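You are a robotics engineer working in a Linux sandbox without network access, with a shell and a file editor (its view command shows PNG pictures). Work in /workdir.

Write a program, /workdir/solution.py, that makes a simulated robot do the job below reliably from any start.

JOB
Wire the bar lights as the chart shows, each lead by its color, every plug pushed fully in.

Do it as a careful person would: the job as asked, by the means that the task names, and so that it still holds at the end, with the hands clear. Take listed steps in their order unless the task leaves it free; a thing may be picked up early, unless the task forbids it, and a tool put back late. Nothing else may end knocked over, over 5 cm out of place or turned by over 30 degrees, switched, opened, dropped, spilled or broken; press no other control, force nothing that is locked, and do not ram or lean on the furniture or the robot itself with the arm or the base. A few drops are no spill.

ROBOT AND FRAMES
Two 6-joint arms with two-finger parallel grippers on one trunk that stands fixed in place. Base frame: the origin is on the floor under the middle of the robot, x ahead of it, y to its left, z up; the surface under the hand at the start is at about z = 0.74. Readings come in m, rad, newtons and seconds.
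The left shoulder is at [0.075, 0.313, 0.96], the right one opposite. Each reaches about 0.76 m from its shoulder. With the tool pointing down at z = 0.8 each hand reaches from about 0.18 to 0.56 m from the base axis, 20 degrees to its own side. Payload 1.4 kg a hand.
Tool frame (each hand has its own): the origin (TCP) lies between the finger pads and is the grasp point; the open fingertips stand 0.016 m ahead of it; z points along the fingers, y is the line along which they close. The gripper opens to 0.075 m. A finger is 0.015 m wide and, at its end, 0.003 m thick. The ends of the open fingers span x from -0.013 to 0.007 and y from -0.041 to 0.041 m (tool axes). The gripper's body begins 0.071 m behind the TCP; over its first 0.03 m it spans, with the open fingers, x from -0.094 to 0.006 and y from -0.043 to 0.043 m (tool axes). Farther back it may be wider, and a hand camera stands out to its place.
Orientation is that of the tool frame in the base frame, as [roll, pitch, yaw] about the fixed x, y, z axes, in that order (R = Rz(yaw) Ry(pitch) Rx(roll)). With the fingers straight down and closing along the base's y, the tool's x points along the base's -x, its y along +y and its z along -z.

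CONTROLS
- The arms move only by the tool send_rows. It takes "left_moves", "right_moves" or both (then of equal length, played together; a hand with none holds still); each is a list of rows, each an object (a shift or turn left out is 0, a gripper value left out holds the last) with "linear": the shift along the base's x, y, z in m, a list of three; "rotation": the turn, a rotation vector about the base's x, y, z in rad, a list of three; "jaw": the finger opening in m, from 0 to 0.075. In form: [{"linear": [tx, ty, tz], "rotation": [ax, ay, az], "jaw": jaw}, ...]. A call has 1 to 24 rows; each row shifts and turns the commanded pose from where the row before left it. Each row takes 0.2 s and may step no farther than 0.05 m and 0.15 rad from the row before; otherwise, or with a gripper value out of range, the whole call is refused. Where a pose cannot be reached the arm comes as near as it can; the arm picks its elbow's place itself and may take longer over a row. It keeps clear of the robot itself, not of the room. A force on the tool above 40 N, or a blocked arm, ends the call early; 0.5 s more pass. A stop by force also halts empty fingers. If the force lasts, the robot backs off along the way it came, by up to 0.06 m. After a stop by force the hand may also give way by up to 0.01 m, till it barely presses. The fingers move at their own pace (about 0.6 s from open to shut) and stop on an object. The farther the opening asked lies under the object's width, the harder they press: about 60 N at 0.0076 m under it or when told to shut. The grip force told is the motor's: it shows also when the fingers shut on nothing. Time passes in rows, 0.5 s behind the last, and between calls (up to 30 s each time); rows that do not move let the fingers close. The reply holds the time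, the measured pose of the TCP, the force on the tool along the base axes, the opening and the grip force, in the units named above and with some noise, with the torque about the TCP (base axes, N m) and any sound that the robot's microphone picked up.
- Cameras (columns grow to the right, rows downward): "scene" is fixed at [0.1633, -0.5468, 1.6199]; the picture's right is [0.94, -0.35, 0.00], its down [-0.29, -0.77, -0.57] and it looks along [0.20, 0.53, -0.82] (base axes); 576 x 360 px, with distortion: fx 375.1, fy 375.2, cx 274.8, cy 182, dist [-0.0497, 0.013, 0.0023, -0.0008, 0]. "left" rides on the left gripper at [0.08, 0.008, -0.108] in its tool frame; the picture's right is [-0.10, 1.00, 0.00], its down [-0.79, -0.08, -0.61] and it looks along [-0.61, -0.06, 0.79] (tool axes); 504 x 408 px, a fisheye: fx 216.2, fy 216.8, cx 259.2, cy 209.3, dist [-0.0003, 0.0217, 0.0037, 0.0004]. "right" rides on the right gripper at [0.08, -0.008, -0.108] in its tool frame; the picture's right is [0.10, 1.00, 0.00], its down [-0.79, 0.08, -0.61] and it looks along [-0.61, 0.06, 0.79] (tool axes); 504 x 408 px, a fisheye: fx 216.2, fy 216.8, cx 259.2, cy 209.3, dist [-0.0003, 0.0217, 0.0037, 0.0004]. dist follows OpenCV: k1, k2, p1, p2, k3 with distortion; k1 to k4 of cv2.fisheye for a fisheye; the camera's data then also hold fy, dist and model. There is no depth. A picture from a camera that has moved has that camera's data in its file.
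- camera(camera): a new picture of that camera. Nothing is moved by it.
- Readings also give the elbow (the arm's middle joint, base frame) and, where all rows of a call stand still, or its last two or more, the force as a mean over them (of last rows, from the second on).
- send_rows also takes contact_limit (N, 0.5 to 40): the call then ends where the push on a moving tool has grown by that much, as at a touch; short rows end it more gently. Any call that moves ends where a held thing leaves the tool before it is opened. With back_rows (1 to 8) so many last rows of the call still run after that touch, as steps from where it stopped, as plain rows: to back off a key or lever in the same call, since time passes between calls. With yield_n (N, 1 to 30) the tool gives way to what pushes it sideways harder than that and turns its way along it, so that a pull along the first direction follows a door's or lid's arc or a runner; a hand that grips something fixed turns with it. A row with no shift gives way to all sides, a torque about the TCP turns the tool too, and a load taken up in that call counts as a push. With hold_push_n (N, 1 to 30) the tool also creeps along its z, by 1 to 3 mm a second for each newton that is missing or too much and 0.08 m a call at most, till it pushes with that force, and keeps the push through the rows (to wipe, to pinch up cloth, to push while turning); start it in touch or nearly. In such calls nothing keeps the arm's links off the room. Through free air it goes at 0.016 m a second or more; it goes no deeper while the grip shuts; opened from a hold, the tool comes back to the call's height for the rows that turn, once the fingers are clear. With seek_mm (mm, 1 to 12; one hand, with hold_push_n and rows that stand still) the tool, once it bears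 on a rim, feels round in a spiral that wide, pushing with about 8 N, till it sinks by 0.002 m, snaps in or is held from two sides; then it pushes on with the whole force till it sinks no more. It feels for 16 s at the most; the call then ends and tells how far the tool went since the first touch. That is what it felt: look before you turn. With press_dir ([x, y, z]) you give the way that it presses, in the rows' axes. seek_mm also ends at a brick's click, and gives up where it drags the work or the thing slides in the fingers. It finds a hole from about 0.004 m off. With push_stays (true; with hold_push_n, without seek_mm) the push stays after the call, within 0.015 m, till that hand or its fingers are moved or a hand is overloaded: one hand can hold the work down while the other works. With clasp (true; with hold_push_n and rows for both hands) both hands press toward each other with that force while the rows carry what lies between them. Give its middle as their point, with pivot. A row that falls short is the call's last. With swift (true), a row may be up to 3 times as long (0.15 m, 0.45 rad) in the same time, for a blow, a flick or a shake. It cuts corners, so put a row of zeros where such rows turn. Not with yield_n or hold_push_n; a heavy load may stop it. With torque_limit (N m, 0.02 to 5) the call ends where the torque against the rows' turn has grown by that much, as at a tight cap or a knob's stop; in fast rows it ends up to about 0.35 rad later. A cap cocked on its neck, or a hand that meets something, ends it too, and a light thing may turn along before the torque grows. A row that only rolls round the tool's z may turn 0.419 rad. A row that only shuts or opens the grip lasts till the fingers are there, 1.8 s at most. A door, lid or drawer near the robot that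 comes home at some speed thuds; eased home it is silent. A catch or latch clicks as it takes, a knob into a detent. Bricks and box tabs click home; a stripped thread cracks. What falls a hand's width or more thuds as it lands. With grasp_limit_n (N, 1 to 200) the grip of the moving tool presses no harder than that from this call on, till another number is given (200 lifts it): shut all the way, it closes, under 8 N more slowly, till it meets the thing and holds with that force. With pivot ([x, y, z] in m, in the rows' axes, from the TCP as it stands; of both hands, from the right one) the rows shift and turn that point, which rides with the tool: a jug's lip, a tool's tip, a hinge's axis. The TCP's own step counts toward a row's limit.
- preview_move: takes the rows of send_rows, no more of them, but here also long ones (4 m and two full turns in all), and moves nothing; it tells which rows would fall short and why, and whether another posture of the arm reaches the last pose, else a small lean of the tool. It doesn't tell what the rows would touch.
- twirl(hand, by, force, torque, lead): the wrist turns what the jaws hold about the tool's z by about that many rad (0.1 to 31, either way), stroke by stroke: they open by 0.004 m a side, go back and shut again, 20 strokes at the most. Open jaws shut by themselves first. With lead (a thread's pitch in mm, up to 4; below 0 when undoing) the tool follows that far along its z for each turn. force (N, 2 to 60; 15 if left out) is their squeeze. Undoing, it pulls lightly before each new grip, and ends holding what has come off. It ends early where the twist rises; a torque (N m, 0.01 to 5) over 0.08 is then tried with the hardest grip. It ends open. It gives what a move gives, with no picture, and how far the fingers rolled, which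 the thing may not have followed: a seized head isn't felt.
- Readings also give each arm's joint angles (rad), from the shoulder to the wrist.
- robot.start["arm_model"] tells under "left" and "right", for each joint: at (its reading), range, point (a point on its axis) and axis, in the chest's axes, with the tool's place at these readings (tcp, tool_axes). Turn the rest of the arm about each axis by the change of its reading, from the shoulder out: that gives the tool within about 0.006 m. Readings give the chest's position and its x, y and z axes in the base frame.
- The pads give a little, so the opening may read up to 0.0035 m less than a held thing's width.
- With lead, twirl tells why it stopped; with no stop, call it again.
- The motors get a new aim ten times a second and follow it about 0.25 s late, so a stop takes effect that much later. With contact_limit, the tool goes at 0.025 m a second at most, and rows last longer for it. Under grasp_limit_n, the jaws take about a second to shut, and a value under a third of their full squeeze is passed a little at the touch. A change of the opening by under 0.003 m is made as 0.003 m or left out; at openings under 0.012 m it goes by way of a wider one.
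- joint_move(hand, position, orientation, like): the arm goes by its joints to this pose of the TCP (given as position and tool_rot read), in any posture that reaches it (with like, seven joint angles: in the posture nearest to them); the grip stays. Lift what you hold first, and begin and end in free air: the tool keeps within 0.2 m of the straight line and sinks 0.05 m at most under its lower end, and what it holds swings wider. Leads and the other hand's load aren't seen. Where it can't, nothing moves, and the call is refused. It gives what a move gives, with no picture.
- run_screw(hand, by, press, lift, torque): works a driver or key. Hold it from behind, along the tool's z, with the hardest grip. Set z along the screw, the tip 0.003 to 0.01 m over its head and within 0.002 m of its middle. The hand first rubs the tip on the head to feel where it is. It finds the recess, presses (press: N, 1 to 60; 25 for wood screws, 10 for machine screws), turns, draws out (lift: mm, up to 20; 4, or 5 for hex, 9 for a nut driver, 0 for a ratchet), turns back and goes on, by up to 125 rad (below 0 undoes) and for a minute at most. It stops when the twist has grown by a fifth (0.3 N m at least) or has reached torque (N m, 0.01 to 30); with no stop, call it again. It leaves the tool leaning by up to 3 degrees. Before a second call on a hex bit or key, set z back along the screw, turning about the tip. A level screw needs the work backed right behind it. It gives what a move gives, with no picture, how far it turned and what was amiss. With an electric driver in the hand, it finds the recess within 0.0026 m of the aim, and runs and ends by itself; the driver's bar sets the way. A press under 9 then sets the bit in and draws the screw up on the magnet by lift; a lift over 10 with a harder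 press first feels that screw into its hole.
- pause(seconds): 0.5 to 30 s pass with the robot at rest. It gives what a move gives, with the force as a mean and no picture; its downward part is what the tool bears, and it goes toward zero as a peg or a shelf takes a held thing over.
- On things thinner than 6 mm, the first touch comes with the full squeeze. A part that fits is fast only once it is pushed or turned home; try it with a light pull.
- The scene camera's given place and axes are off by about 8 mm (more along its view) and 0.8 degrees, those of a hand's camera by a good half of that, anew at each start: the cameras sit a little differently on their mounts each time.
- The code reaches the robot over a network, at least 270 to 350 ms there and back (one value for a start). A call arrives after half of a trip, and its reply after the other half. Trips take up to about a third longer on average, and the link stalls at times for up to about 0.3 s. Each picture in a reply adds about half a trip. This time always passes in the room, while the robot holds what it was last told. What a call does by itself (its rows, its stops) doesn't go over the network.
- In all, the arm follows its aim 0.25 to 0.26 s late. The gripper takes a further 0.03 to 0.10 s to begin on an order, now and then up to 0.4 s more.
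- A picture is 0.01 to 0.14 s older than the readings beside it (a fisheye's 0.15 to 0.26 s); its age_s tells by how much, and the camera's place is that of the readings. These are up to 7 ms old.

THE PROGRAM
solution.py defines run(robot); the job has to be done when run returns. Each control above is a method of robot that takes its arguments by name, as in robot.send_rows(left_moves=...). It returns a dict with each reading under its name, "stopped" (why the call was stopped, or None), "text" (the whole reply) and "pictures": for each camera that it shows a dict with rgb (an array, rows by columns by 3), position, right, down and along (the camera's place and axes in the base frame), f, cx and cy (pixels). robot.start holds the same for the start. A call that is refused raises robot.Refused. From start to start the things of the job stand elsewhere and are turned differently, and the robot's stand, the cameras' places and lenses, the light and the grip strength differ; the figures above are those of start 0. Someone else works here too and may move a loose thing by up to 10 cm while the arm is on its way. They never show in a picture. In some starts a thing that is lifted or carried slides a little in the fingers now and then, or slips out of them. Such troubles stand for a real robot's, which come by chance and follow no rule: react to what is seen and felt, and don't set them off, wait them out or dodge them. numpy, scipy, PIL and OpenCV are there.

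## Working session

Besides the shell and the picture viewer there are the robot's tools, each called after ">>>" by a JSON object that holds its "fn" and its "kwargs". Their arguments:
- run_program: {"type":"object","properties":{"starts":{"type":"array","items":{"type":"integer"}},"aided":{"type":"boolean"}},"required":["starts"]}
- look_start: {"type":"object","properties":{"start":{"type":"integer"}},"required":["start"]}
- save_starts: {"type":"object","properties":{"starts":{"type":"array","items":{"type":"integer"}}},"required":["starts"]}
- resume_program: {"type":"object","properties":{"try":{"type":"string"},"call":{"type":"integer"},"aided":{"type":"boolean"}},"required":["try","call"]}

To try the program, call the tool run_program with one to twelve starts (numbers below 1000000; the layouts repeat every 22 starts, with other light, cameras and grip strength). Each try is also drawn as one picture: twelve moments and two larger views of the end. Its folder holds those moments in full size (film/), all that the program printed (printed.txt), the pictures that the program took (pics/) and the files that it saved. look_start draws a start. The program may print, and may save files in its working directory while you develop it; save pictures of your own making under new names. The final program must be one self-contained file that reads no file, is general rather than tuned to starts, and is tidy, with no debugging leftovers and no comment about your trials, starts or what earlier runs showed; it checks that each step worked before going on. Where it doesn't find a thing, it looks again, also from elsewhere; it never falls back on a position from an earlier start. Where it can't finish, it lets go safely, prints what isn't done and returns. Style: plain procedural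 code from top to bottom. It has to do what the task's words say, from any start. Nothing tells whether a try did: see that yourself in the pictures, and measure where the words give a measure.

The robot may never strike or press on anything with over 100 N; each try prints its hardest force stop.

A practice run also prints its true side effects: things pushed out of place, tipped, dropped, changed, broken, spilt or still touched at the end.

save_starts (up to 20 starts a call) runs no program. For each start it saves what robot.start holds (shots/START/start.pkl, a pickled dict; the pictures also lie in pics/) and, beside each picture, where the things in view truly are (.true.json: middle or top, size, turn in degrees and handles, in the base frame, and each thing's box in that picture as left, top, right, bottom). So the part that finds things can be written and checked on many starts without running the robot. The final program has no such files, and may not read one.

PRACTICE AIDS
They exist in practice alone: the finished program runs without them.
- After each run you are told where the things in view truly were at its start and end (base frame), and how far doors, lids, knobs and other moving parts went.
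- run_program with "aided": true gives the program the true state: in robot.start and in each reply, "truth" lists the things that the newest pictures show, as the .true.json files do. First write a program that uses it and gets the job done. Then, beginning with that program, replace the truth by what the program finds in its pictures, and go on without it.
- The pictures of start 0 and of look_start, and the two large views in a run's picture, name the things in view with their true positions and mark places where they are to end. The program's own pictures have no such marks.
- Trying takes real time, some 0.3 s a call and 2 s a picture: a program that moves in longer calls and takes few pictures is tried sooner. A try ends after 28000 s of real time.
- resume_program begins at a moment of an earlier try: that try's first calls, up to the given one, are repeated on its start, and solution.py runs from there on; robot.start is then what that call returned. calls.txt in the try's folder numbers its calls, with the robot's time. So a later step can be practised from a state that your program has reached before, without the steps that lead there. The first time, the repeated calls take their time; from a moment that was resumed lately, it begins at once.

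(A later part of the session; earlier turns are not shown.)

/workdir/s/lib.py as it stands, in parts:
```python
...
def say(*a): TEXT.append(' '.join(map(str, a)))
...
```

>>> {"fn": "run_program", "kwargs": {"starts": [2,13,15,14,11,17,3,1,21,19,18,5], "aided": true}}

```text
start 2: the program ran to its end; ended at 1129 s after 448 calls; force stops 0; side effects: none; picture: runs/032_start2/film.png
truly, at the start (base frame, m): black lead middle [0.375, 0.094, 0.743]; black plug middle [0.357, 0.285, 0.746], turned -25.0 degrees; black plug middle [0.394, -0.097, 0.746], turned -3.0 degrees; yellow lead middle [0.446, -0.012, 0.743]; yellow plug middle [0.486, 0.175, 0.746], turned -51.0 degrees; yellow plug middle [0.407, -0.2, 0.746], turned -70.0 degrees; green lead middle [0.651, 0.108, 0.743]; green plug middle [0.664, 0.299, 0.746], turned -35.0 degrees; green plug middle [0.638, -0.083, 0.746], turned -13.0 degrees; red lead middle [0.594, -0.041, 0.743]; red plug middle [0.603, -0.232, 0.746], turned -24.0 degrees; blue lead middle [0.679, 0.03, 0.743]; blue plug middle [0.679, 0.222, 0.746], turned -54.0 degrees; blue plug middle [0.679, -0.162, 0.746], turned -28.0 degrees; brown mailer left front ear middle [0.377, -0.543, 0.741], turned to -0.0 degrees (shut 90.0, open 0.0); brown mailer left inner wall middle [0.453, -0.479, 0.741], turned to 0.0 degrees (shut 90.0, open 0.0)
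truly, at the end (base frame, m): black lead middle [0.4, 0.247, 0.749]; black plug middle [0.502, 0.285, 0.765], turned -25.0 degrees; black plug middle [0.502, 0.208, 0.765], turned 170.0 degrees; yellow lead middle [0.399, 0.141, 0.75]; yellow plug middle [0.502, 0.168, 0.765], turned 12.0 degrees; yellow plug middle [0.502, 0.106, 0.765], turned 169.0 degrees; green lead middle [0.417, -0.042, 0.749]; green plug middle [0.502, 0.07, 0.764], turned 14.0 degrees; green plug middle [0.502, -0.155, 0.764], turned -161.0 degrees; red lead middle [0.403, -0.009, 0.75]; red plug middle [0.502, 0.034, 0.765], turned 91.0 degrees; red plug middle [0.502, -0.075, 0.765], turned -158.0 degrees; blue lead middle [0.422, -0.11, 0.753]; blue plug middle [0.502, -0.002, 0.765], turned 64.0 degrees; blue plug middle [0.502, -0.235, 0.765], turned -159.0 degrees; main breaker middle [0.4, 0.52, 0.774], turned -90.0 degrees
truly, parts that move: brown mailer left front ear turns from 90 (shut) to 0 (open) degrees: -0 at the start, -0 to -0 on the way, -0 at the end; brown mailer left inner wall turns from 90 (shut) to 0 (open) degrees: 0 at the start, 0 to 0 on the way, 0 at the end; brown mailer front wall turns from 90 (shut) to 0 (open) degrees: 0 at the start, 0 to 0 on the way, 0 at the end; brown mailer left wall top turns from 90 (shut) to 0 (open) degrees: -0 at the start, -0 to -0 on the way, -0 at the end; brown mailer left outer wall turns from 90 (shut) to 0 (open) degrees: -0 at the start, -0 to -0 on the way, -0 at the end
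seated 10 takes 12 pushes 10

start 13: the program ran to its end; ended at 1235 s after 511 calls; force stops 0; side effects: none; picture: runs/032_start13/film.png
truly, at the start (base frame, m): black lead middle [0.399, 0.105, 0.743]; black plug middle [0.39, 0.296, 0.746], turned -61.0 degrees; black plug middle [0.408, -0.086, 0.746], turned -33.0 degrees; yellow lead middle [0.418, 0.034, 0.744]; yellow plug middle [0.333, 0.205, 0.746], turned -33.0 degrees; yellow plug middle [0.472, -0.149, 0.746], turned -98.0 degrees; green lead middle [0.591, 0.002, 0.743]; green plug middle [0.597, 0.194, 0.746], turned 24.0 degrees; green plug middle [0.586, -0.19, 0.746], turned 13.0 degrees; red lead middle [0.607, -0.094, 0.743]; red plug middle [0.62, 0.097, 0.746], turned 22.0 degrees; red plug middle [0.6, -0.286, 0.746], turned 14.0 degrees; blue lead middle [0.669, 0.021, 0.743]; blue plug middle [0.677, 0.213, 0.746], turned -55.0 degrees; blue plug middle [0.66, -0.17, 0.746], turned -20.0 degrees; brown mailer left front ear middle [0.377, -0.543, 0.741], turned to -0.0 degrees (shut 90.0, open 0.0)
truly, at the end (base frame, m): black lead middle [0.4, 0.243, 0.749]; black plug middle [0.502, 0.285, 0.764], turned -11.0 degrees; black plug middle [0.502, 0.208, 0.764], turned 160.0 degrees; yellow lead middle [0.399, 0.139, 0.75]; yellow plug middle [0.502, 0.168, 0.765], turned 49.0 degrees; yellow plug middle [0.502, 0.106, 0.765], turned -160.0 degrees; green lead middle [0.416, -0.041, 0.749]; green plug middle [0.502, 0.07, 0.765], turned -17.0 degrees; green plug middle [0.502, -0.155, 0.765], turned -172.0 degrees; red lead middle [0.402, -0.031, 0.75]; red plug middle [0.501, -0.075, 0.764], turned 20.0 degrees; red plug middle [0.502, 0.034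, 0.765], turned -178.0 degrees; blue lead middle [0.419, -0.125, 0.753]; blue plug middle [0.502, -0.235, 0.764], turned -10.0 degrees; blue plug middle [0.501, -0.002, 0.766], turned 46.0 degrees; main breaker middle [0.4, 0.52, 0.774], turned -90.0 degrees
truly, parts that move: brown mailer left front ear turns from 90 (shut) to 0 (open) degrees: -0 at the start, -0 to -0 on the way, -0 at the end; brown mailer left inner wall turns from 90 (shut) to 0 (open) degrees: 0 at the start, 0 to 0 on the way, 0 at the end; brown mailer front wall turns from 90 (shut) to 0 (open) degrees: 0 at the start, 0 to 0 on the way, 0 at the end
seated 10 takes 15 pushes 13

start 15: the program ran to its end; ended at 1505 s after 618 calls; force stops 1, the hardest at 40 N; side effects: none; picture: runs/032_start15/film.png
truly, at the start (base frame, m): black lead middle [0.397, -0.053, 0.743]; black plug middle [0.389, 0.137, 0.746], turned -37.0 degrees; black plug middle [0.376, -0.241, 0.746], turned -57.0 degrees; yellow lead middle [0.429, 0.076, 0.744]; yellow plug middle [0.491, 0.256, 0.746], turned -146.0 degrees; yellow plug middle [0.356, -0.1, 0.746], turned -83.0 degrees; green lead middle [0.678, 0.059, 0.743]; green plug middle [0.704, 0.25, 0.746], turned 5.0 degrees; green plug middle [0.655, -0.131, 0.746], turned 1.0 degrees; red lead middle [0.618, -0.111, 0.743]; red plug middle [0.62, 0.081, 0.746], turned -45.0 degrees; red plug middle [0.615, -0.302, 0.746], turned -27.0 degrees; blue lead middle [0.64, -0.006, 0.743]; blue plug middle [0.633, 0.186, 0.746], turned -50.0 degrees; blue plug middle [0.647, -0.197, 0.746], turned -15.0 degrees; main breaker middle [0.4, 0.47, 0.774], turned -90.0 degrees
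truly, at the end (base frame, m): black lead middle [0.407, 0.171, 0.749]; black plug middle [0.502, 0.235, 0.765], turned 10.0 degrees; black plug middle [0.501, 0.158, 0.765], turned 165.0 degrees; yellow lead middle [0.407, 0.116, 0.753]; yellow plug middle [0.502, 0.118, 0.765], turned -19.0 degrees; yellow plug middle [0.502, 0.056, 0.765], turned 168.0 degrees; green lead middle [0.416, -0.093, 0.75]; green plug middle [0.502, 0.02, 0.765], turned 5.0 degrees; green plug middle [0.502, -0.205, 0.765], turned -179.0 degrees; red lead middle [0.401, -0.071, 0.75]; red plug middle [0.502, -0.125, 0.764], turned 12.0 degrees; red plug middle [0.502, -0.016, 0.765], turned 161.0 degrees; blue lead middle [0.422, -0.16, 0.752]; blue plug middle [0.501, -0.053, 0.765], turned 80.0 degrees; blue plug middle [0.502, -0.285, 0.764], turned 156.0 degrees; brown mailer left front ear middle [0.377, -0.593, 0.741], turned to -0.0 degrees (shut 90.0, open 0.0)
truly, parts that move: brown mailer left front ear turns from 90 (shut) to 0 (open) degrees: -0 at the start, -0 to -0 on the way, -0 at the end; brown mailer left inner wall turns from 90 (shut) to 0 (open) degrees: 0 at the start, 0 to 0 on the way, 0 at the end; brown mailer front wall turns from 90 (shut) to 0 (open) degrees: 0 at the start, 0 to 0 on the way, 0 at the end
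seated 10 takes 16 pushes 18

start 14: the program ran to its end; ended at 1456 s after 611 calls; force stops 0; side effects: none; picture: runs/032_start14/film.png
truly, at the start (base frame, m): black lead middle [0.396, 0.067, 0.744]; black plug middle [0.441, 0.253, 0.746], turned -71.0 degrees; black plug middle [0.357, -0.119, 0.746], turned -146.0 degrees; yellow lead middle [0.432, 0.069, 0.743]; yellow plug middle [0.389, 0.255, 0.746], turned -27.0 degrees; yellow plug middle [0.458, -0.12, 0.746], turned -71.0 degrees; green lead middle [0.669, 0.106, 0.743]; green plug middle [0.696, 0.296, 0.746], turned 163.0 degrees; green plug middle [0.637, -0.083, 0.75], turned 13.0 degrees; red lead middle [0.641, -0.035, 0.743]; red plug middle [0.649, 0.156, 0.746], turned -25.0 degrees; red plug middle [0.657, -0.225, 0.746], turned -6.0 degrees; blue lead middle [0.625, 0.028, 0.743]; blue plug middle [0.611, 0.219, 0.746], turned -63.0 degrees; blue plug middle [0.639, -0.163, 0.746], turned -38.0 degrees; red breaker middle [0.51, 0.43, 0.774], turned -90.0 degrees
truly, at the end (base frame, m): black lead middle [0.404, 0.226, 0.75]; black plug middle [0.501, 0.284, 0.765], turned 32.0 degrees; black plug middle [0.502, 0.208, 0.765], turned 174.0 degrees; yellow lead middle [0.404, 0.148, 0.749]; yellow plug middle [0.502, 0.168, 0.765], turned 49.0 degrees; yellow plug middle [0.502, 0.106, 0.765], turned 84.0 degrees; green lead middle [0.416, -0.042, 0.75]; green plug middle [0.502, 0.07, 0.764], turned -13.0 degrees; green plug middle [0.502, -0.155, 0.765], turned -176.0 degrees; red lead middle [0.403, -0.029, 0.765]; red plug middle [0.502, -0.075, 0.765], turned 91.0 degrees; red plug middle [0.501, 0.034, 0.764], turned 89.0 degrees; blue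 lead middle [0.419, -0.125, 0.753]; blue plug middle [0.502, -0.235, 0.764], turned -12.0 degrees; blue plug middle [0.502, -0.002, 0.765], turned -137.0 degrees; main breaker middle [0.4, 0.52, 0.774], turned -90.0 degrees
truly, parts that move: brown mailer left front ear turns from 90 (shut) to 0 (open) degrees: -0 at the start, -0 to -0 on the way, -0 at the end; brown mailer left inner wall turns from 90 (shut) to 0 (open) degrees: 0 at the start, 0 to 0 on the way, 0 at the end; brown mailer front wall turns from 90 (shut) to 0 (open) degrees: 0 at the start, 0 to 0 on the way, 0 at the end
seated 10 takes 16 pushes 19

start 11: the program ran to its end; ended at 2584 s after 1029 calls; force stops 0; side effects: none; picture: runs/032_start11/film.png
truly, at the start (base frame, m): black lead middle [0.43, 0.126, 0.743]; black plug middle [0.449, 0.317, 0.746], turned -36.0 degrees; black plug middle [0.41, -0.065, 0.746], turned -15.0 degrees; yellow lead middle [0.469, 0.035, 0.743]; yellow plug middle [0.476, 0.226, 0.746], turned -42.0 degrees; yellow plug middle [0.462, -0.157, 0.746], turned -60.0 degrees; green lead middle [0.647, 0.055, 0.743]; green plug middle [0.648, 0.246, 0.746], turned -26.0 degrees; green plug middle [0.646, -0.137, 0.746], turned -7.0 degrees; red lead middle [0.617, -0.087, 0.743]; red plug middle [0.617, 0.104, 0.746], turned -61.0 degrees; red plug middle [0.616, -0.279, 0.746], turned -41.0 degrees; blue lead middle [0.618, 0.134, 0.743]; blue plug middle [0.65, 0.323, 0.746], turned -74.0 degrees; main breaker middle [0.4, 0.52, 0.774], turned -90.0 degrees; brown mailer left front ear middle [0.377, -0.543, 0.741], turned to -0.0 degrees (shut 90.0, open 0.0)
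truly, at the end (base frame, m): black lead middle [0.423, 0.193, 0.755]; black plug middle [0.5, 0.284, 0.765], turned -84.0 degrees; black plug middle [0.502, 0.208, 0.765], turned 154.0 degrees; yellow lead middle [0.4, 0.134, 0.748]; yellow plug middle [0.501, 0.168, 0.764], turned 4.0 degrees; yellow plug middle [0.502, 0.106, 0.765], turned -179.0 degrees; green lead middle [0.389, -0.021, 0.751]; green plug middle [0.499, -0.154, 0.765], turned 88.0 degrees; green plug middle [0.38, 0.138, 0.746], turned -155.0 degrees; red lead middle [0.381, 0.152, 0.75]; red plug middle [0.471, 0.063, 0.746], turned 91.0 degrees; red plug middle [0.461, 0.133, 0.747], turned 148.0 degrees; blue lead middle [0.421, -0.122, 0.77]; blue plug middle [0.501, -0.002, 0.765], turned -101.0 degrees; blue plug middle [0.501, -0.235, 0.765], turned 7.0 degrees; main breaker middle [0.4, 0.52, 0.774], turned -90.0 degrees
truly, parts that move: brown mailer left front ear turns from 90 (shut) to 0 (open) degrees: -0 at the start, -0 to -0 on the way, -0 at the end; brown mailer front wall turns from 90 (shut) to 0 (open) degrees: 0 at the start, 0 to 0 on the way, 0 at the end; brown mailer left inner wall turns from 90 (shut) to 0 (open) degrees: 0 at the start, 0 to 0 on the way, 0 at the end; brown mailer left outer wall turns from 90 (shut) to 0 (open) degrees: -0 at the start, -0 to -0 on the way, -0 at the end; brown mailer left lid wing turns from 90 (shut) to 0 (open) degrees: 0 at the start, 0 to 0 on the way, 0 at the end; brown mailer left wall top turns from 90 (shut) to 0 (open) degrees: -0 at the start, -0 to -0 on the way, -0 at the end
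seated 7 takes 35 pushes 17

start 17: the program ran to its end; ended at 870 s after 375 calls; force stops 0; side effects: none; picture: runs/032_start17/film.png
truly, at the start (base frame, m): black lead middle [0.361, 0.017, 0.744]; black plug middle [0.368, 0.209, 0.746], turned 95.0 degrees; black plug middle [0.355, -0.174, 0.746], turned 111.0 degrees; yellow lead middle [0.372, -0.038, 0.743]; yellow plug middle [0.311, 0.144, 0.746], turned -24.0 degrees; yellow plug middle [0.424, -0.222, 0.746], turned -49.0 degrees; green lead middle [0.546, 0.031, 0.743]; green plug middle [0.551, 0.222, 0.746], turned -32.0 degrees; green plug middle [0.54, -0.161, 0.746], turned -11.0 degrees; red lead middle [0.566, -0.082, 0.743]; red plug middle [0.587, 0.108, 0.746], turned -51.0 degrees; red plug middle [0.544, -0.273, 0.746], turned -33.0 degrees; blue lead middle [0.624, -0.008, 0.743]; blue plug middle [0.622, 0.184, 0.746], turned -52.0 degrees; blue plug middle [0.626, -0.2, 0.746], turned -17.0 degrees; main breaker middle [0.35, 0.47, 0.774], turned -90.0 degrees
truly, at the end (base frame, m): black lead middle [0.351, 0.186, 0.75]; black plug middle [0.452, 0.235, 0.764], turned 4.0 degrees; black plug middle [0.451, 0.158, 0.764], turned 179.0 degrees; yellow lead middle [0.353, 0.097, 0.749]; yellow plug middle [0.452, 0.118, 0.765], turned 80.0 degrees; yellow plug middle [0.452, 0.056, 0.764], turned -165.0 degrees; green lead middle [0.366, -0.091, 0.749]; green plug middle [0.452, 0.02, 0.765], turned 36.0 degrees; green plug middle [0.451, -0.205, 0.764], turned -176.0 degrees; red lead middle [0.351, -0.073, 0.75]; red plug middle [0.452, -0.125, 0.764], turned 23.0 degrees; red plug middle [0.452, -0.016, 0.764], turned 173.0 degrees; blue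 lead middle [0.368, -0.166, 0.753]; blue plug middle [0.451, -0.052, 0.764], turned 9.0 degrees; blue plug middle [0.452, -0.285, 0.764], turned 177.0 degrees; main breaker middle [0.35, 0.47, 0.774], turned -90.0 degrees
truly, parts that move: brown mailer left front ear turns from 90 (shut) to 0 (open) degrees: -0 at the start, -0 to -0 on the way, -0 at the end; brown mailer left inner wall turns from 90 (shut) to 0 (open) degrees: 0 at the start, 0 to 0 on the way, 0 at the end
seated 10 takes 10 pushes 11

start 3: the program ran to its end; ended at 910 s after 383 calls; force stops 0; side effects: none; picture: runs/032_start3/film.png
truly, at the start (base frame, m): black lead middle [0.373, 0.115, 0.743]; black plug middle [0.41, 0.304, 0.746], turned 0.0 degrees; black plug middle [0.337, -0.073, 0.746], turned -2.0 degrees; yellow lead middle [0.409, 0.022, 0.743]; yellow plug middle [0.379, 0.211, 0.747], turned -78.0 degrees; yellow plug middle [0.431, -0.169, 0.746], turned -86.0 degrees; green lead middle [0.57, -0.005, 0.743]; green plug middle [0.552, 0.186, 0.746], turned 1.0 degrees; green plug middle [0.589, -0.196, 0.746], turned 45.0 degrees; red lead middle [0.541, -0.067, 0.743]; red plug middle [0.544, 0.124, 0.746], turned -21.0 degrees; blue lead middle [0.574, 0.057, 0.745]; blue plug middle [0.612, 0.239, 0.746], turned 171.0 degrees; blue plug middle [0.548, -0.124, 0.746], turned -78.0 degrees; main breaker middle [0.35, 0.47, 0.774], turned -90.0 degrees; thumb nut middle [0.385, 0.57, 0.756], turned -90.0 degrees
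truly, at the end (base frame, m): black lead middle [0.35, 0.197, 0.749]; black plug middle [0.452, 0.235, 0.764], turned -2.0 degrees; black plug middle [0.452, 0.158, 0.764], turned 176.0 degrees; yellow lead middle [0.349, 0.088, 0.75]; yellow plug middle [0.452, 0.118, 0.765], turned -6.0 degrees; yellow plug middle [0.452, 0.056, 0.765], turned -159.0 degrees; green lead middle [0.366, -0.097, 0.75]; green plug middle [0.452, -0.205, 0.764], turned -20.0 degrees; green plug middle [0.452, 0.02, 0.764], turned 165.0 degrees; red lead middle [0.352, -0.059, 0.75]; red plug middle [0.451, -0.016, 0.764], turned -6.0 degrees; red plug middle [0.452, -0.125, 0.765], turned 138.0 degrees; blue lead middle [0.368, -0.168, 0.75]; blue plug middle [0.452, -0.052, 0.764], turned 21.0 degrees; blue plug middle [0.452, -0.285, 0.764], turned 171.0 degrees; main breaker middle [0.35, 0.47, 0.774], turned -90.0 degrees
truly, parts that move: brown mailer left front ear turns from 90 (shut) to 0 (open) degrees: -0 at the start, -0 to -0 on the way, -0 at the end; brown mailer left inner wall turns from 90 (shut) to 0 (open) degrees: 0 at the start, 0 to 0 on the way, 0 at the end; brown mailer left wall top turns from 90 (shut) to 0 (open) degrees: -0 at the start, -0 to -0 on the way, -0 at the end; brown mailer left outer wall turns from 90 (shut) to 0 (open) degrees: -0 at the start, -0 to -0 on the way, -0 at the end
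seated 10 takes 10 pushes 11

start 1: the program ran to its end; ended at 931 s after 393 calls; force stops 0; side effects: none; picture: runs/032_start1/film.png
truly, at the start (base frame, m): black lead middle [0.407, 0.138, 0.743]; black plug middle [0.469, 0.32, 0.746], turned 37.0 degrees; black plug middle [0.354, -0.046, 0.746], turned 9.0 degrees; yellow lead middle [0.348, -0.023, 0.743]; yellow plug middle [0.319, 0.166, 0.746], turned 22.0 degrees; yellow plug middle [0.383, -0.211, 0.746], turned 98.0 degrees; green lead middle [0.549, -0.008, 0.743]; green plug middle [0.55, 0.184, 0.746], turned 13.0 degrees; green plug middle [0.55, -0.199, 0.746], turned 14.0 degrees; red lead middle [0.566, -0.127, 0.743]; red plug middle [0.566, 0.064, 0.746], turned -32.0 degrees; red plug middle [0.566, -0.319, 0.746], turned -26.0 degrees; blue lead middle [0.619, -0.001, 0.743]; blue plug middle [0.62, 0.191, 0.746], turned -53.0 degrees; blue plug middle [0.619, -0.192, 0.746], turned -18.0 degrees; main breaker middle [0.35, 0.47, 0.774], turned -90.0 degrees
truly, at the end (base frame, m): black lead middle [0.36, 0.166, 0.753]; black plug middle [0.451, 0.235, 0.764], turned 0.0 degrees; black plug middle [0.452, 0.158, 0.765], turned 39.0 degrees; yellow lead middle [0.351, 0.076, 0.75]; yellow plug middle [0.452, 0.118, 0.765], turned -6.0 degrees; yellow plug middle [0.452, 0.056, 0.764], turned 154.0 degrees; green lead middle [0.366, -0.098, 0.749]; green plug middle [0.452, -0.205, 0.765], turned 7.0 degrees; green plug middle [0.451, 0.02, 0.764], turned -176.0 degrees; red lead middle [0.352, -0.07, 0.749]; red plug middle [0.451, -0.125, 0.764], turned -2.0 degrees; red plug middle [0.452, -0.016, 0.765], turned 152.0 degrees; blue lead middle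 [0.367, -0.171, 0.752]; blue plug middle [0.451, -0.285, 0.764], turned -10.0 degrees; blue plug middle [0.452, -0.052, 0.764], turned -177.0 degrees; brown mailer left front ear middle [0.327, -0.593, 0.741], turned to -0.0 degrees (shut 90.0, open 0.0)
truly, parts that move: brown mailer left front ear turns from 90 (shut) to 0 (open) degrees: -0 at the start, -0 to -0 on the way, -0 at the end; brown mailer left inner wall turns from 90 (shut) to 0 (open) degrees: 0 at the start, 0 to 0 on the way, 0 at the end
seated 10 takes 11 pushes 10

start 21: the program ran to its end; ended at 920 s after 390 calls; force stops 0; side effects: none; picture: runs/032_start21/film.png
truly, at the start (base frame, m): black lead middle [0.361, -0.001, 0.743]; black plug middle [0.366, 0.191, 0.746], turned -32.0 degrees; black plug middle [0.357, -0.192, 0.746], turned -10.0 degrees; yellow lead middle [0.381, -0.158, 0.743]; yellow plug middle [0.417, 0.03, 0.746], turned -50.0 degrees; yellow plug middle [0.346, -0.347, 0.746], turned -68.0 degrees; green lead middle [0.571, -0.103, 0.744]; green plug middle [0.573, 0.089, 0.746], turned -7.0 degrees; green plug middle [0.578, -0.294, 0.746], turned -86.0 degrees; red lead middle [0.559, -0.218, 0.745]; red plug middle [0.545, -0.409, 0.746], turned 23.0 degrees; blue lead middle [0.597, -0.008, 0.744]; blue plug middle [0.639, 0.179, 0.746], turned -54.0 degrees; blue plug middle [0.539, -0.191, 0.746], turned -113.0 degrees; main breaker middle [0.35, 0.37, 0.774], turned -90.0 degrees; thumb nut middle [0.385, 0.47, 0.756], turned -90.0 degrees
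truly, at the end (base frame, m): black lead middle [0.35, 0.095, 0.749]; black plug middle [0.452, 0.135, 0.765], turned -9.0 degrees; black plug middle [0.452, 0.058, 0.764], turned -180.0 degrees; yellow lead middle [0.35, -0.02, 0.75]; yellow plug middle [0.452, 0.018, 0.764], turned -6.0 degrees; yellow plug middle [0.452, -0.044, 0.765], turned -165.0 degrees; green lead middle [0.366, -0.196, 0.749]; green plug middle [0.452, -0.305, 0.764], turned -5.0 degrees; green plug middle [0.451, -0.08, 0.764], turned 132.0 degrees; red lead middle [0.351, -0.164, 0.75]; red plug middle [0.452, -0.116, 0.765], turned -36.0 degrees; red plug middle [0.452, -0.225, 0.764], turned 167.0 degrees; blue lead middle [0.367, -0.267, 0.752]; blue plug middle [0.452, -0.152, 0.765], turned 11.0 degrees; blue plug middle [0.452, -0.385, 0.765], turned 139.0 degrees; main breaker middle [0.35, 0.37, 0.774], turned -90.0 degrees
truly, parts that move: brown mailer left front ear turns from 90 (shut) to 0 (open) degrees: -0 at the start, -0 to -0 on the way, -0 at the end; brown mailer left inner wall turns from 90 (shut) to 0 (open) degrees: 0 at the start, 0 to 0 on the way, 0 at the end; brown mailer left wall top turns from 90 (shut) to 0 (open) degrees: -0 at the start, -0 to -0 on the way, -0 at the end; brown mailer left outer wall turns from 90 (shut) to 0 (open) degrees: -0 at the start, -0 to -0 on the way, -0 at the end; brown mailer left lid wing turns from 90 (shut) to 0 (open) degrees: 0 at the start, 0 to 0 on the way, 0 at the end; brown mailer left back ear turns from 90 (shut) to 0 (open) degrees: 0 at the start, 0 to 0 on the way, 0 at the end
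seated 10 takes 11 pushes 10

start 19: the program ran to its end; ended at 982 s after 419 calls; force stops 0; side effects: none; picture: runs/032_start19/film.png
truly, at the start (base frame, m): black lead middle [0.333, 0.01, 0.743]; black plug middle [0.319, 0.201, 0.746], turned -26.0 degrees; black plug middle [0.347, -0.181, 0.746], turned -5.0 degrees; yellow lead middle [0.401, 0.026, 0.743]; yellow plug middle [0.412, 0.218, 0.746], turned -43.0 degrees; yellow plug middle [0.389, -0.165, 0.746], turned -61.0 degrees; green lead middle [0.548, 0.069, 0.743]; green plug middle [0.57, 0.26, 0.746], turned -43.0 degrees; green plug middle [0.541, -0.121, 0.746], turned 47.0 degrees; red lead middle [0.573, -0.027, 0.744]; red plug middle [0.539, 0.154, 0.746], turned -68.0 degrees; red plug middle [0.545, -0.214, 0.746], turned -150.0 degrees; blue lead middle [0.598, -0.066, 0.743]; blue plug middle [0.577, 0.124, 0.746], turned -44.0 degrees; blue plug middle [0.619, -0.257, 0.746], turned -23.0 degrees; main breaker middle [0.35, 0.47, 0.774], turned -90.0 degrees
truly, at the end (base frame, m): black lead middle [0.35, 0.199, 0.75]; black plug middle [0.452, 0.235, 0.764], turned 16.0 degrees; black plug middle [0.452, 0.158, 0.764], turned 158.0 degrees; yellow lead middle [0.349, 0.091, 0.75]; yellow plug middle [0.452, 0.118, 0.765], turned 27.0 degrees; yellow plug middle [0.452, 0.056, 0.765], turned 167.0 degrees; green lead middle [0.366, -0.091, 0.749]; green plug middle [0.451, 0.02, 0.764], turned 8.0 degrees; green plug middle [0.452, -0.205, 0.764], turned 172.0 degrees; red lead middle [0.352, -0.061, 0.75]; red plug middle [0.452, -0.016, 0.765], turned -26.0 degrees; red plug middle [0.452, -0.125, 0.765], turned -168.0 degrees; blue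 lead middle [0.367, -0.17, 0.752]; blue plug middle [0.452, -0.285, 0.764], turned 13.0 degrees; blue plug middle [0.451, -0.052, 0.764], turned -175.0 degrees; main breaker middle [0.35, 0.47, 0.774], turned -90.0 degrees
truly, parts that move: brown mailer left front ear turns from 90 (shut) to 0 (open) degrees: -0 at the start, -0 to -0 on the way, -0 at the end; brown mailer left inner wall turns from 90 (shut) to 0 (open) degrees: 0 at the start, 0 to 0 on the way, 0 at the end
seated 10 takes 12 pushes 10

start 18: the program ran to its end; ended at 1653 s after 739 calls; force stops 0; side effects: none; picture: runs/032_start18/film.png
truly, at the start (base frame, m): black lead middle [0.422, 0.116, 0.743]; black plug middle [0.395, 0.306, 0.746], turned 38.0 degrees; black plug middle [0.449, -0.073, 0.746], turned 36.0 degrees; yellow lead middle [0.43, -0.137, 0.743]; yellow plug middle [0.412, 0.054, 0.746], turned 12.0 degrees; yellow plug middle [0.446, -0.328, 0.746], turned 39.0 degrees; green lead middle [0.552, 0.029, 0.744]; green plug middle [0.563, -0.162, 0.746], turned -38.0 degrees; red lead middle [0.544, -0.037, 0.744]; red plug middle [0.548, -0.229, 0.746], turned -131.0 degrees; blue lead middle [0.586, -0.109, 0.743]; blue plug middle [0.588, 0.083, 0.746], turned -43.0 degrees; blue plug middle [0.583, -0.301, 0.746], turned -16.0 degrees; main breaker middle [0.35, 0.47, 0.774], turned -90.0 degrees; thumb nut middle [0.385, 0.57, 0.756], turned -90.0 degrees; blue breaker middle [0.46, 0.49, 0.774], turned -90.0 degrees
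truly, at the end (base frame, m): black lead middle [0.353, 0.182, 0.748]; black plug middle [0.452, 0.235, 0.765], turned -28.0 degrees; black plug middle [0.452, 0.158, 0.764], turned 175.0 degrees; yellow lead middle [0.349, 0.089, 0.751]; yellow plug middle [0.452, 0.118, 0.765], turned 35.0 degrees; yellow plug middle [0.452, 0.056, 0.765], turned -71.0 degrees; green lead middle [0.374, -0.086, 0.755]; green plug middle [0.451, -0.204, 0.765], turned 103.0 degrees; green plug middle [0.452, 0.02, 0.765], turned 91.0 degrees; red lead middle [0.366, -0.093, 0.756]; red plug middle [0.451, -0.125, 0.764], turned -5.0 degrees; red plug middle [0.452, -0.016, 0.765], turned 90.0 degrees; blue lead middle [0.368, -0.172, 0.755]; blue plug middle [0.451, -0.285, 0.764], turned 1.0 degrees; blue plug middle [0.452, -0.052, 0.765], turned 129.0 degrees; main breaker middle [0.35, 0.47, 0.774], turned -90.0 degrees
truly, parts that move: brown mailer left front ear turns from 90 (shut) to 0 (open) degrees: -0 at the start, -0 to -0 on the way, -0 at the end; brown mailer left inner wall turns from 90 (shut) to 0 (open) degrees: 0 at the start, 0 to 0 on the way, 0 at the end; brown mailer left wall top turns from 90 (shut) to 0 (open) degrees: -0 at the start, -0 to -0 on the way, -0 at the end; brown mailer left lid wing turns from 90 (shut) to 0 (open) degrees: 0 at the start, 0 to 0 on the way, 0 at the end
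seated 10 takes 29 pushes 19

start 5: the program ran to its end; ended at 909 s after 391 calls; force stops 1, the hardest at 40 N; side effects: none; picture: runs/032_start5/film.png
truly, at the start (base frame, m): black lead middle [0.351, 0.101, 0.743]; black plug middle [0.389, 0.289, 0.746], turned -42.0 degrees; black plug middle [0.313, -0.087, 0.746], turned -20.0 degrees; yellow lead middle [0.381, -0.078, 0.743]; yellow plug middle [0.443, 0.103, 0.746], turned -58.0 degrees; yellow plug middle [0.318, -0.26, 0.746], turned -77.0 degrees; green lead middle [0.613, 0.08, 0.744]; green plug middle [0.636, 0.27, 0.746], turned 77.0 degrees; green plug middle [0.593, -0.11, 0.746], turned -94.0 degrees; red lead middle [0.606, -0.106, 0.743]; red plug middle [0.559, 0.081, 0.746], turned 65.0 degrees; red plug middle [0.653, -0.292, 0.746], turned 76.0 degrees; blue lead middle [0.568, -0.046, 0.743]; blue plug middle [0.536, 0.143, 0.746], turned 56.0 degrees; blue plug middle [0.616, -0.231, 0.746], turned 79.0 degrees; main breaker middle [0.35, 0.47, 0.774], turned -90.0 degrees
truly, at the end (base frame, m): black lead middle [0.35, 0.2, 0.75]; black plug middle [0.452, 0.235, 0.764], turned 9.0 degrees; black plug middle [0.452, 0.158, 0.765], turned -135.0 degrees; yellow lead middle [0.35, 0.092, 0.749]; yellow plug middle [0.451, 0.118, 0.764], turned 55.0 degrees; yellow plug middle [0.452, 0.056, 0.765], turned -141.0 degrees; green lead middle [0.366, -0.092, 0.749]; green plug middle [0.452, 0.02, 0.764], turned 8.0 degrees; green plug middle [0.451, -0.205, 0.764], turned -177.0 degrees; red lead middle [0.352, -0.06, 0.752]; red plug middle [0.452, -0.016, 0.765], turned -90.0 degrees; red plug middle [0.452, -0.125, 0.764], turned -90.0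 degrees; blue lead middle [0.367, -0.17, 0.752]; blue plug middle [0.452, -0.285, 0.764], turned 5.0 degrees; blue plug middle [0.452, -0.052, 0.764], turned 179.0 degrees; main breaker middle [0.35, 0.47, 0.774], turned -90.0 degrees
truly, parts that move: brown mailer left front ear turns from 90 (shut) to 0 (open) degrees: -0 at the start, -0 to -0 on the way, -0 at the end; brown mailer left inner wall turns from 90 (shut) to 0 (open) degrees: 0 at the start, 0 to 0 on the way, 0 at the end
seated 10 takes 11 pushes 11
```

```bash
cd /workdir; cat > sh2.sh <<'E'
#!/bin/bash
# compact log
awk '/^chart/{p=1} p' runs/$1/say.txt | grep -v '^view\|nose\|^sink\|^out\|^edges' | sed "s/np.float64//g; s/np.int64//g; s/array//g; s/[][(),']//g; s/  */ /g; s/^ pic \([0-9]*\) call \([0-9]*\).*/#\1/; s/^ ! [0-9.]* None heard: /!/" | awk '
/^down/{printf " dn %s %s %s a%s", $2,$3,$4,$5; next}
/^shut/{printf " jaw %s",$5; next}
/^raised/{printf " r %s,%s y%s h%s t%s m%s",$3,$4,$5,$6,$7,$8; next}
/^touch/{printf " touch %s %s %s",$2,$3,$4; next}
/^push/{printf " push %s%s",$5,($6=="True"?"+":""); next}
/^==|^buried/{printf "\n%s",$0; next}
{printf " %s",$0}'; echo
E
chmod +x sh2.sh; ./sh2.sh 032_start11
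```

```text
 chart 0.93 black black yellow yellow green red blue red green blue #27 #28 #29 #30 #31 #32
buried black 4 yellow 0 green 0 red 0 blue 0 black yellow
== black -64.8 286.6 83.0 0.03 left 0 30 0 -104.3 -95.8 -98.0 0.27 left 0 30 0 #33 #34 r -65.5,287.2 y82.6 h0.2 t-0.5 m0.22 dn 1.2 0.7 1.9 a0.0 jaw 0.0109 #35 held -0.7 -0.9 -0.6 #36 touch 5.1 0.2 0.3 !snap push 7.3+ #37 #38
== black -116.3 -64.2 -83.0 0.24 left 0 30 0 #39 #40 r -116.6,-63.3 y-82.4 h0. t3.8 m0.22 dn 0.8 -0.1 1.7 a0.0 jaw 0.0109 #41 held -0.8 -1.2 1.4 #42 touch 5.2 -0.2 0. !snap push 6.7+ #43
buried yellow 29 green 0 red 0 blue 0 yellow
== yellow -38. 196.4 84.0 0.06 left 0 0 0 -53. -188.4 -93.0 0.26 left 0 38 5 #44 #45 r -38.1,196.6 y86.2 h0.5 t-0.3 m0.19 dn 0.4 2.7 0.7 a0.0 jaw 0.0109 rest -70.6 126.5 65.0 #46
== yellow -91.1 131.5 72.0 0.01 left 0 30 0 -41.1 -232.2 -59.0 0.31 right 0 38 0 #47 #48 r -90.8,132.9 y72. h-1.7 t-2.4 m0.27 dn 0.4 -0.1 3.4 a0.0 jaw 0.0109 #49 held -0.7 -1. -0.2 #50 touch 5.5 -0.1 0.3 !snap push 6.1+ #51 !pop pop #52
== yellow -81.8 -153.4 -54.0 0.23 left 0 30 0 #53 #54 r -81.8,-151.6 y-53.9 h0.9 t3.9 m0.17 dn 1.4 0.4 0.2 a0.003 jaw 0.0109 #55 held -0.7 -0.9 -0.6 #56 touch 4.9 -0.3 -0.2 !snap push 6.3+ #57
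buried green 0 red 0 blue 0 
== green 135.6 216.3 86.0 7.07 left 1 0 -20 131.7 -167.4 -91.0 4.55 right 1 24 20 #58 dn -1.5 2.6 -3.9 a0.0 jaw 0.0109 over 120.1 25.1 523.9 -95. -350. 0. -0.3 0.9 -0.1  ! 495.0 None right hand out of reach approached as far as the arm can: row 21 row 21: joint 4 at its end 1 is at the shoulder; short by 0.01 m and 0.052 rad rest -105.6 -0.2 112.0 #59
== green -109. 2.3 93.0 0.04 right 0 30 0 -39.7 -348.3 -102.0 0.16 right 0 24 0 #60 #61 r -110.4,-5.1 y91.9 h4.1 t2.4 m0.23 dn 0.1 1.1 -2.2 a0.0 jaw 0.0151 #62
== green -113.5 -3.6 93.0 0.04 right 0 30 0 -39.7 -348.3 -102.0 0.16 right 0 24 0 #63 #64 r -113.3,-4.8 y91.8 h3.8 t-0.8 m0.24 dn 1.5 -1.6 -1.6 a0.0 jaw 0.0154 #65
== green -112.1 -2.8 91.0 0.04 right 0 30 0 -39.7 -348.3 -102.0 0.16 right 0 24 0 #66 #67 r -112.9,-4.3 y89.4 h3.6 t-4.7 m0.21 dn -0.4 0.7 -1.9 a0.0 jaw 0.0153 #68
== green -115.4 -1.2 90.0 0.04 right 0 30 0 -39.7 -348.3 -102.0 0.16 right 0 24 0 #69 #70 r -115.6,-5.1 y89.1 h4.3 t-3. m0.23 dn 1.2 -1.1 -2.4 a0.0 jaw 0.0154 #71
== green -113.4 -2. 89.0 0.04 right 0 30 0 -39.7 -348.3 -102.0 0.16 right 0 24 0 #72 #73 r -114.5,-5.3 y87.8 h4.5 t-0.2 m0.23 dn 1.4 -1. -1.3 a0.0 jaw 0.0154 #74
== green -114.3 -3.2 84.0 0.04 right 0 30 0 -39.7 -348.3 -102.0 0.16 right 0 24 0 #75 #76 r -114.,-4.8 y83.5 h4. t-1.9 m0.23 dn 0.4 -0.6 -2.1 a0.0 jaw 0.0154 #77
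== green -111.1 -2.3 84.0 0.04 right 0 30 0 -39.7 -348.3 -102.0 0.16 right 0 24 0 #78 #79 r -112.4,-3.8 y83. h4.1 t-2.1 m0.24 dn -1.2 0.8 -2.4 a0.0 jaw 0.0154 #80
== green -112.9 -0.1 82.0 0.04 right 0 30 0 -39.7 -348.3 -102.0 0.16 right 0 24 0 #81 #82 r -112.7,-3.2 y82.7 h3.7 t-1. m0.2 dn 0.5 0.3 -1.7 a0.0 jaw 0.0153 #83
== green -114.6 -2.1 83.0 0.04 right 0 30 0 -39.7 -348.3 -102.0 0.16 right 0 24 0 #84 #85 r -115.8,-3.6 y81.6 h4.2 t-4. m0.24 dn 0.8 -0.3 -1.8 a0.0 jaw 0.0154 #86
== green -115.3 -1.2 81.0 0.04 right 0 30 0 -39.7 -348.3 -102.0 0.16 right 0 24 0 #87 #88 r -115.3,-4. y80.7 h4.1 t-1.9 m0.24 dn 1.1 0.3 -2.1 a0.0 jaw 0.0154 #89
== green -116.1 -1.6 81.0 0.04 right 0 30 0 -39.7 -348.3 -102.0 0.16 right 0 24 0 #90 #91 r -116.6,-3.5 y80. h3.4 t-2.3 m0.21 dn 1.6 -0.5 -1.2 a0.0 jaw 0.0154 #92
== green -114.5 -0.4 78.0 0.04 right 0 30 0 -39.7 -348.3 -102.0 0.16 right 0 24 0 #93 #94 r -115.1,-3. y77.9 h3.4 t0.2 m0.25 dn 1.6 -0.8 -1.4 a0.0 jaw 0.0154 #95
== green -111.8 -0.2 78.0 0.04 right 0 30 0 -39.7 -348.3 -102.0 0.16 right 0 24 0 #96 #97 r -113.8,-3.4 y77.4 h4.4 t-4.2 m0.23 dn 1.1 -0.1 -1.5 a0.0 jaw 0.0154 FAILED green
buried red 0 blue 0 
== red 102.8 73.4 87.0 6.8 left 1 24 -15 100.9 -309.8 -91.0 0.85 right 0 24 10 #98
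== red 102.8 73.4 87.0 6.8 left 1 24 -15 102.2 -310.4 -91.0 2.14 right 0 24 15 #99 #100 r 102.6,-310.5 y-90.3 h-1.7 t0.5 m0.18 dn 2.4 1.9 0.3 a0.0 jaw 0.0108 over 93.7 -108.1 526.9 -95. -350. 0. 0.6 0.7 0.3  ! 888.3 None right hand out of reach approached as far as the arm can: row 9 row 9: joint 4 at its end 1 is at the shoulder; short by 0.008 m and 0.07 rad #101 held -2.2 -2.2 0.8 #102 touch 5.5 -0.8 -0.2 !snap push 6.8+ #103 #104
== red -96.5 -298. -68.0 0.19 right 0 30 0 #105 #106 r -96.7,-297.1 y-68.2 h1.9 t-0.6 m0.2 dn -0.1 0.1 -0.5 a0.0 jaw 0.0109 #107 held 0.3 0.2 1.3 #108 touch 5. -0.6 -0.1 !snap push 6.2+ #109
buried blue 0 
== blue 137.1 293.5 78.0 2.48 left 0 38 -15 73.7 -85.4 -101.0 20 None None #110
== blue 138.8 293.7 79.0 5.07 left 0 30 -20 73.7 -85.4 -101.0 20 None None #111 dn 1.1 -6.2 -1.3 a0.0 jaw 0.0106 over 89.4 94.3 518.3 -95. -350. 0. 0.8 0.4 0.3 rest -61.7 -40.6 -18.0 #112
== blue -55.7 -30.9 2.0 0.0 left 0 30 0 -112.4 -338.1 -70.0 0.07 right 0 30 0 #113 #114 r -56.4,-35. y7.8 h-0.2 t-1.3 m0.18 dn -1.6 -0.5 1.9 a0.003 jaw 0.0109 #115 held 0.8 0.7 6.7 #116 touch 2.3 1.8 -6.2 push 0.2 #117 held 0.3 0.9 6.7 #118 touch 5.4 -0.6 -0.5 !snap push 5.1+ #119 #120
== blue -117.5 -322.1 -70.0 0.06 right 0 30 0 #121 #122 r -115.6,-322.2 y-69.6 h2. t0.2 m0.16 dn 0.5 -2.1 -0.1 a0.0 jaw 0.0109 #123 held -0.1 -0.3 1.2 #124 touch 5.2 0.1 -0.2 !snap push 6.6+ #125 #126 #127 #128 #129
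buried black 24 green 67 black green
== black -157.6 32.6 85.0 0.22 left 1 0 0 -39.3 -88.1 24.0 0.27 left 0 12 -15 #130 #131 r -156.7,29.2 y83. h1.3 t-3.6 m0.25 dn 1.2 -0.3 4.3 a0.003 jaw 0.0109 rest -62.4 33.5 32.0 #132 #133 #134 #135 #136 #137
== black -62.6 31.8 34.0 0.22 left 0 30 0 -41.9 -89.7 21.0 0.27 left 0 38 -20 #138 #139 r -64.,32.1 y32.3 h-1.3 t0.3 m0.22 dn -1.4 2.1 2. a0.0 jaw 0.0109 #140 held -0.3 -0.6 1.6 #141 touch 2.2 0.2 1.1 !snap push 7.8+ #142 #143 #144 #145 #146
== black -41.9 -89.7 21.0 0.27 left 0 38 -20 #147 #148 #149 #150 #151
== black -69. -46.5 -110.0 0.22 left 0 30 10 #152 #153 r -68.4,-49.2 y-107.2 h-9.3 t-20.4 m0.42 #154 #155 #156 #157
== black -11.5 -131.7 140.0 0.31 right 1 24 -25 #158 #159 #160 #161 #162
== black -73.1 -51.8 -131.0 0.23 left 0 24 0 #163 #164 #165 #166 #167
== black -14.5 -16.8 163.0 0.19 None None rake right 0.5 -0. -0.9 raked -30. -1.9 -10.4 3.6 1.4 -0.9 #168 #169 #170 #171
== black -8.8 231.9 160.0 0.05 left 1 24 -35 #172 dn -0.5 0.7 -0.9 a0.0 jaw 0.0 #173 #174 #175 #176
== black -69.3 -45.2 -122.0 0.22 left 0 24 10 #177 #178 #179 #180 #181
== black -19. -20.3 -159.0 0.2 None None rake left 0.4 -0.3 -0.9 raked -33.4 -1.3 -10.5 4.8 -1.8 -2.1 #182 #183 #184 #185
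== black -73.3 -45.8 -108.0 0.22 left 0 30 0 #186 #187 #188 #189 #190
== black -8.4 -18.3 -0.0 0.2 None None rake right 0.5 -0.1 -0.8 raked -27.1 -2.2 -10.1 3.1 2.4 -0.9 #191 #192 #193 #194
== black -8.5 121. -136.0 0.06 None None rake left 0.3 -0. -1.  raked -37.4 -1.8 -13. 4.3 -0.2 -1.  #195 #196 #197 #198
== black -5.9 157.1 -151.0 0.02 None None rake left 0.4 0.1 -0.9 raked -37. -1.2 -11.3 2.8 0.2 -0.8 FAILED black
buried green 57 green
== green -97.8 35.5 61.0 0.0 left 0 30 0 -40.8 -330.8 -84.0 0.14 right 0 30 0 #199 #200 r -98.6,39.1 y61.3 h0.8 t1.4 m0.22 dn 0.7 -1.1 0.6 a0.0 jaw 0.0109 #201 held 0.1 -0.2 4.8 #202 touch 5.5 -0.7 -1.2 !snap push 6.6+ #203 #204 #205 #206 #207
== green -58.3 -256.2 -57.0 0.07 right 0 30 0 #208 #209 r -61.3,-252. y-57.8 h5.7 t11. m0.31 dn -1.1 -0. 2.7 a0.003 jaw 0.0 #210 #211 #212 #213
== green -60.9 -251.4 -56.0 0.07 right 0 30 0 #214 #215 r -60.5,-252.4 y-58.3 h4.3 t18.9 m0.38 dn -2.1 -0.6 2.7 a0.003 jaw 0.0045 #216 #217 #218 #219
== green -60.8 -251.4 -56.0 0.06 right 0 30 0 #220 #221 r -61.,-252.7 y-57.3 h5.5 t8.8 m0.33 dn -0.5 0.6 0.3 a0.003 jaw 0.0106 #222 held 0.7 0.6 3.4 #223 touch -7.6 -0.5 -6.7  ! 2203.8 stopped in row 13 right hand: the arm was blocked; the commanded pose is now the measured one  push -12.7 #224 held 1. 1.4 -0.8 #225 touch -6.8 -0.9 -4.5  ! 2224.8 stopped in row 12 right hand: the arm was blocked; the commanded pose is now the measured one  push -16.1 #226 held 9.2 -1.3 -4.9 rest -48. -207. -71.0 #227
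== green -29.5 -235.1 -46.0 0.05 right 0 30 0 #228 dn 0. -0.6 0.3 a0.0 jaw 0.0109 #229 held -0.2 -0.4 1.3 #230 touch 5.9 -0.3 -0.6 !snap push 6.4+ #231 #232 #233 #234 #235
buried black 116 black
== black -73. -31.6 -116.0 0.21 left 0 24 0 #236 #237 r -73.3,-32.2 y-112.9 h2.2 t-11.8 m0.34 dn 0.4 -1.1 4. a0.003 jaw 0.0109 !pop pop #238 held 2.8 2.6 12.3 #239 touch 8.7 -2. -2.4 push -0.1 #240 held -1.5 -2.2 15.1 rest -130.2 -54.1 -109.0 #241
== black -134.8 -57.6 -114.0 0.24 left 0 30 0 #242 #243 r -135.2,-55.7 y-110.9 h4.4 t-24.7 m0.26 dn 3.6 -2.6 -6. a0.0 jaw 0.0112 !pop #244 held 2.6 4.1 -0.9 #245 touch 10.7 1.2 0.7 push 0.0 #246 held -6. 7.2 0.4 rest -131.7 -55.1 -108.0 #247
== black -132.1 -48.2 -129.0 0.23 left 0 30 0 #248 #249 r -131.3,-48. y-135.1 h6.1 t-23.9 m0.33 dn 2.1 1.2 5.1 a0.003 jaw 0.0109 #250 held -1.5 -2.1 1.5 #251 touch 6.5 -0.3 -0.6 !snap push 6.9+ #252 #253 #254 #255
```

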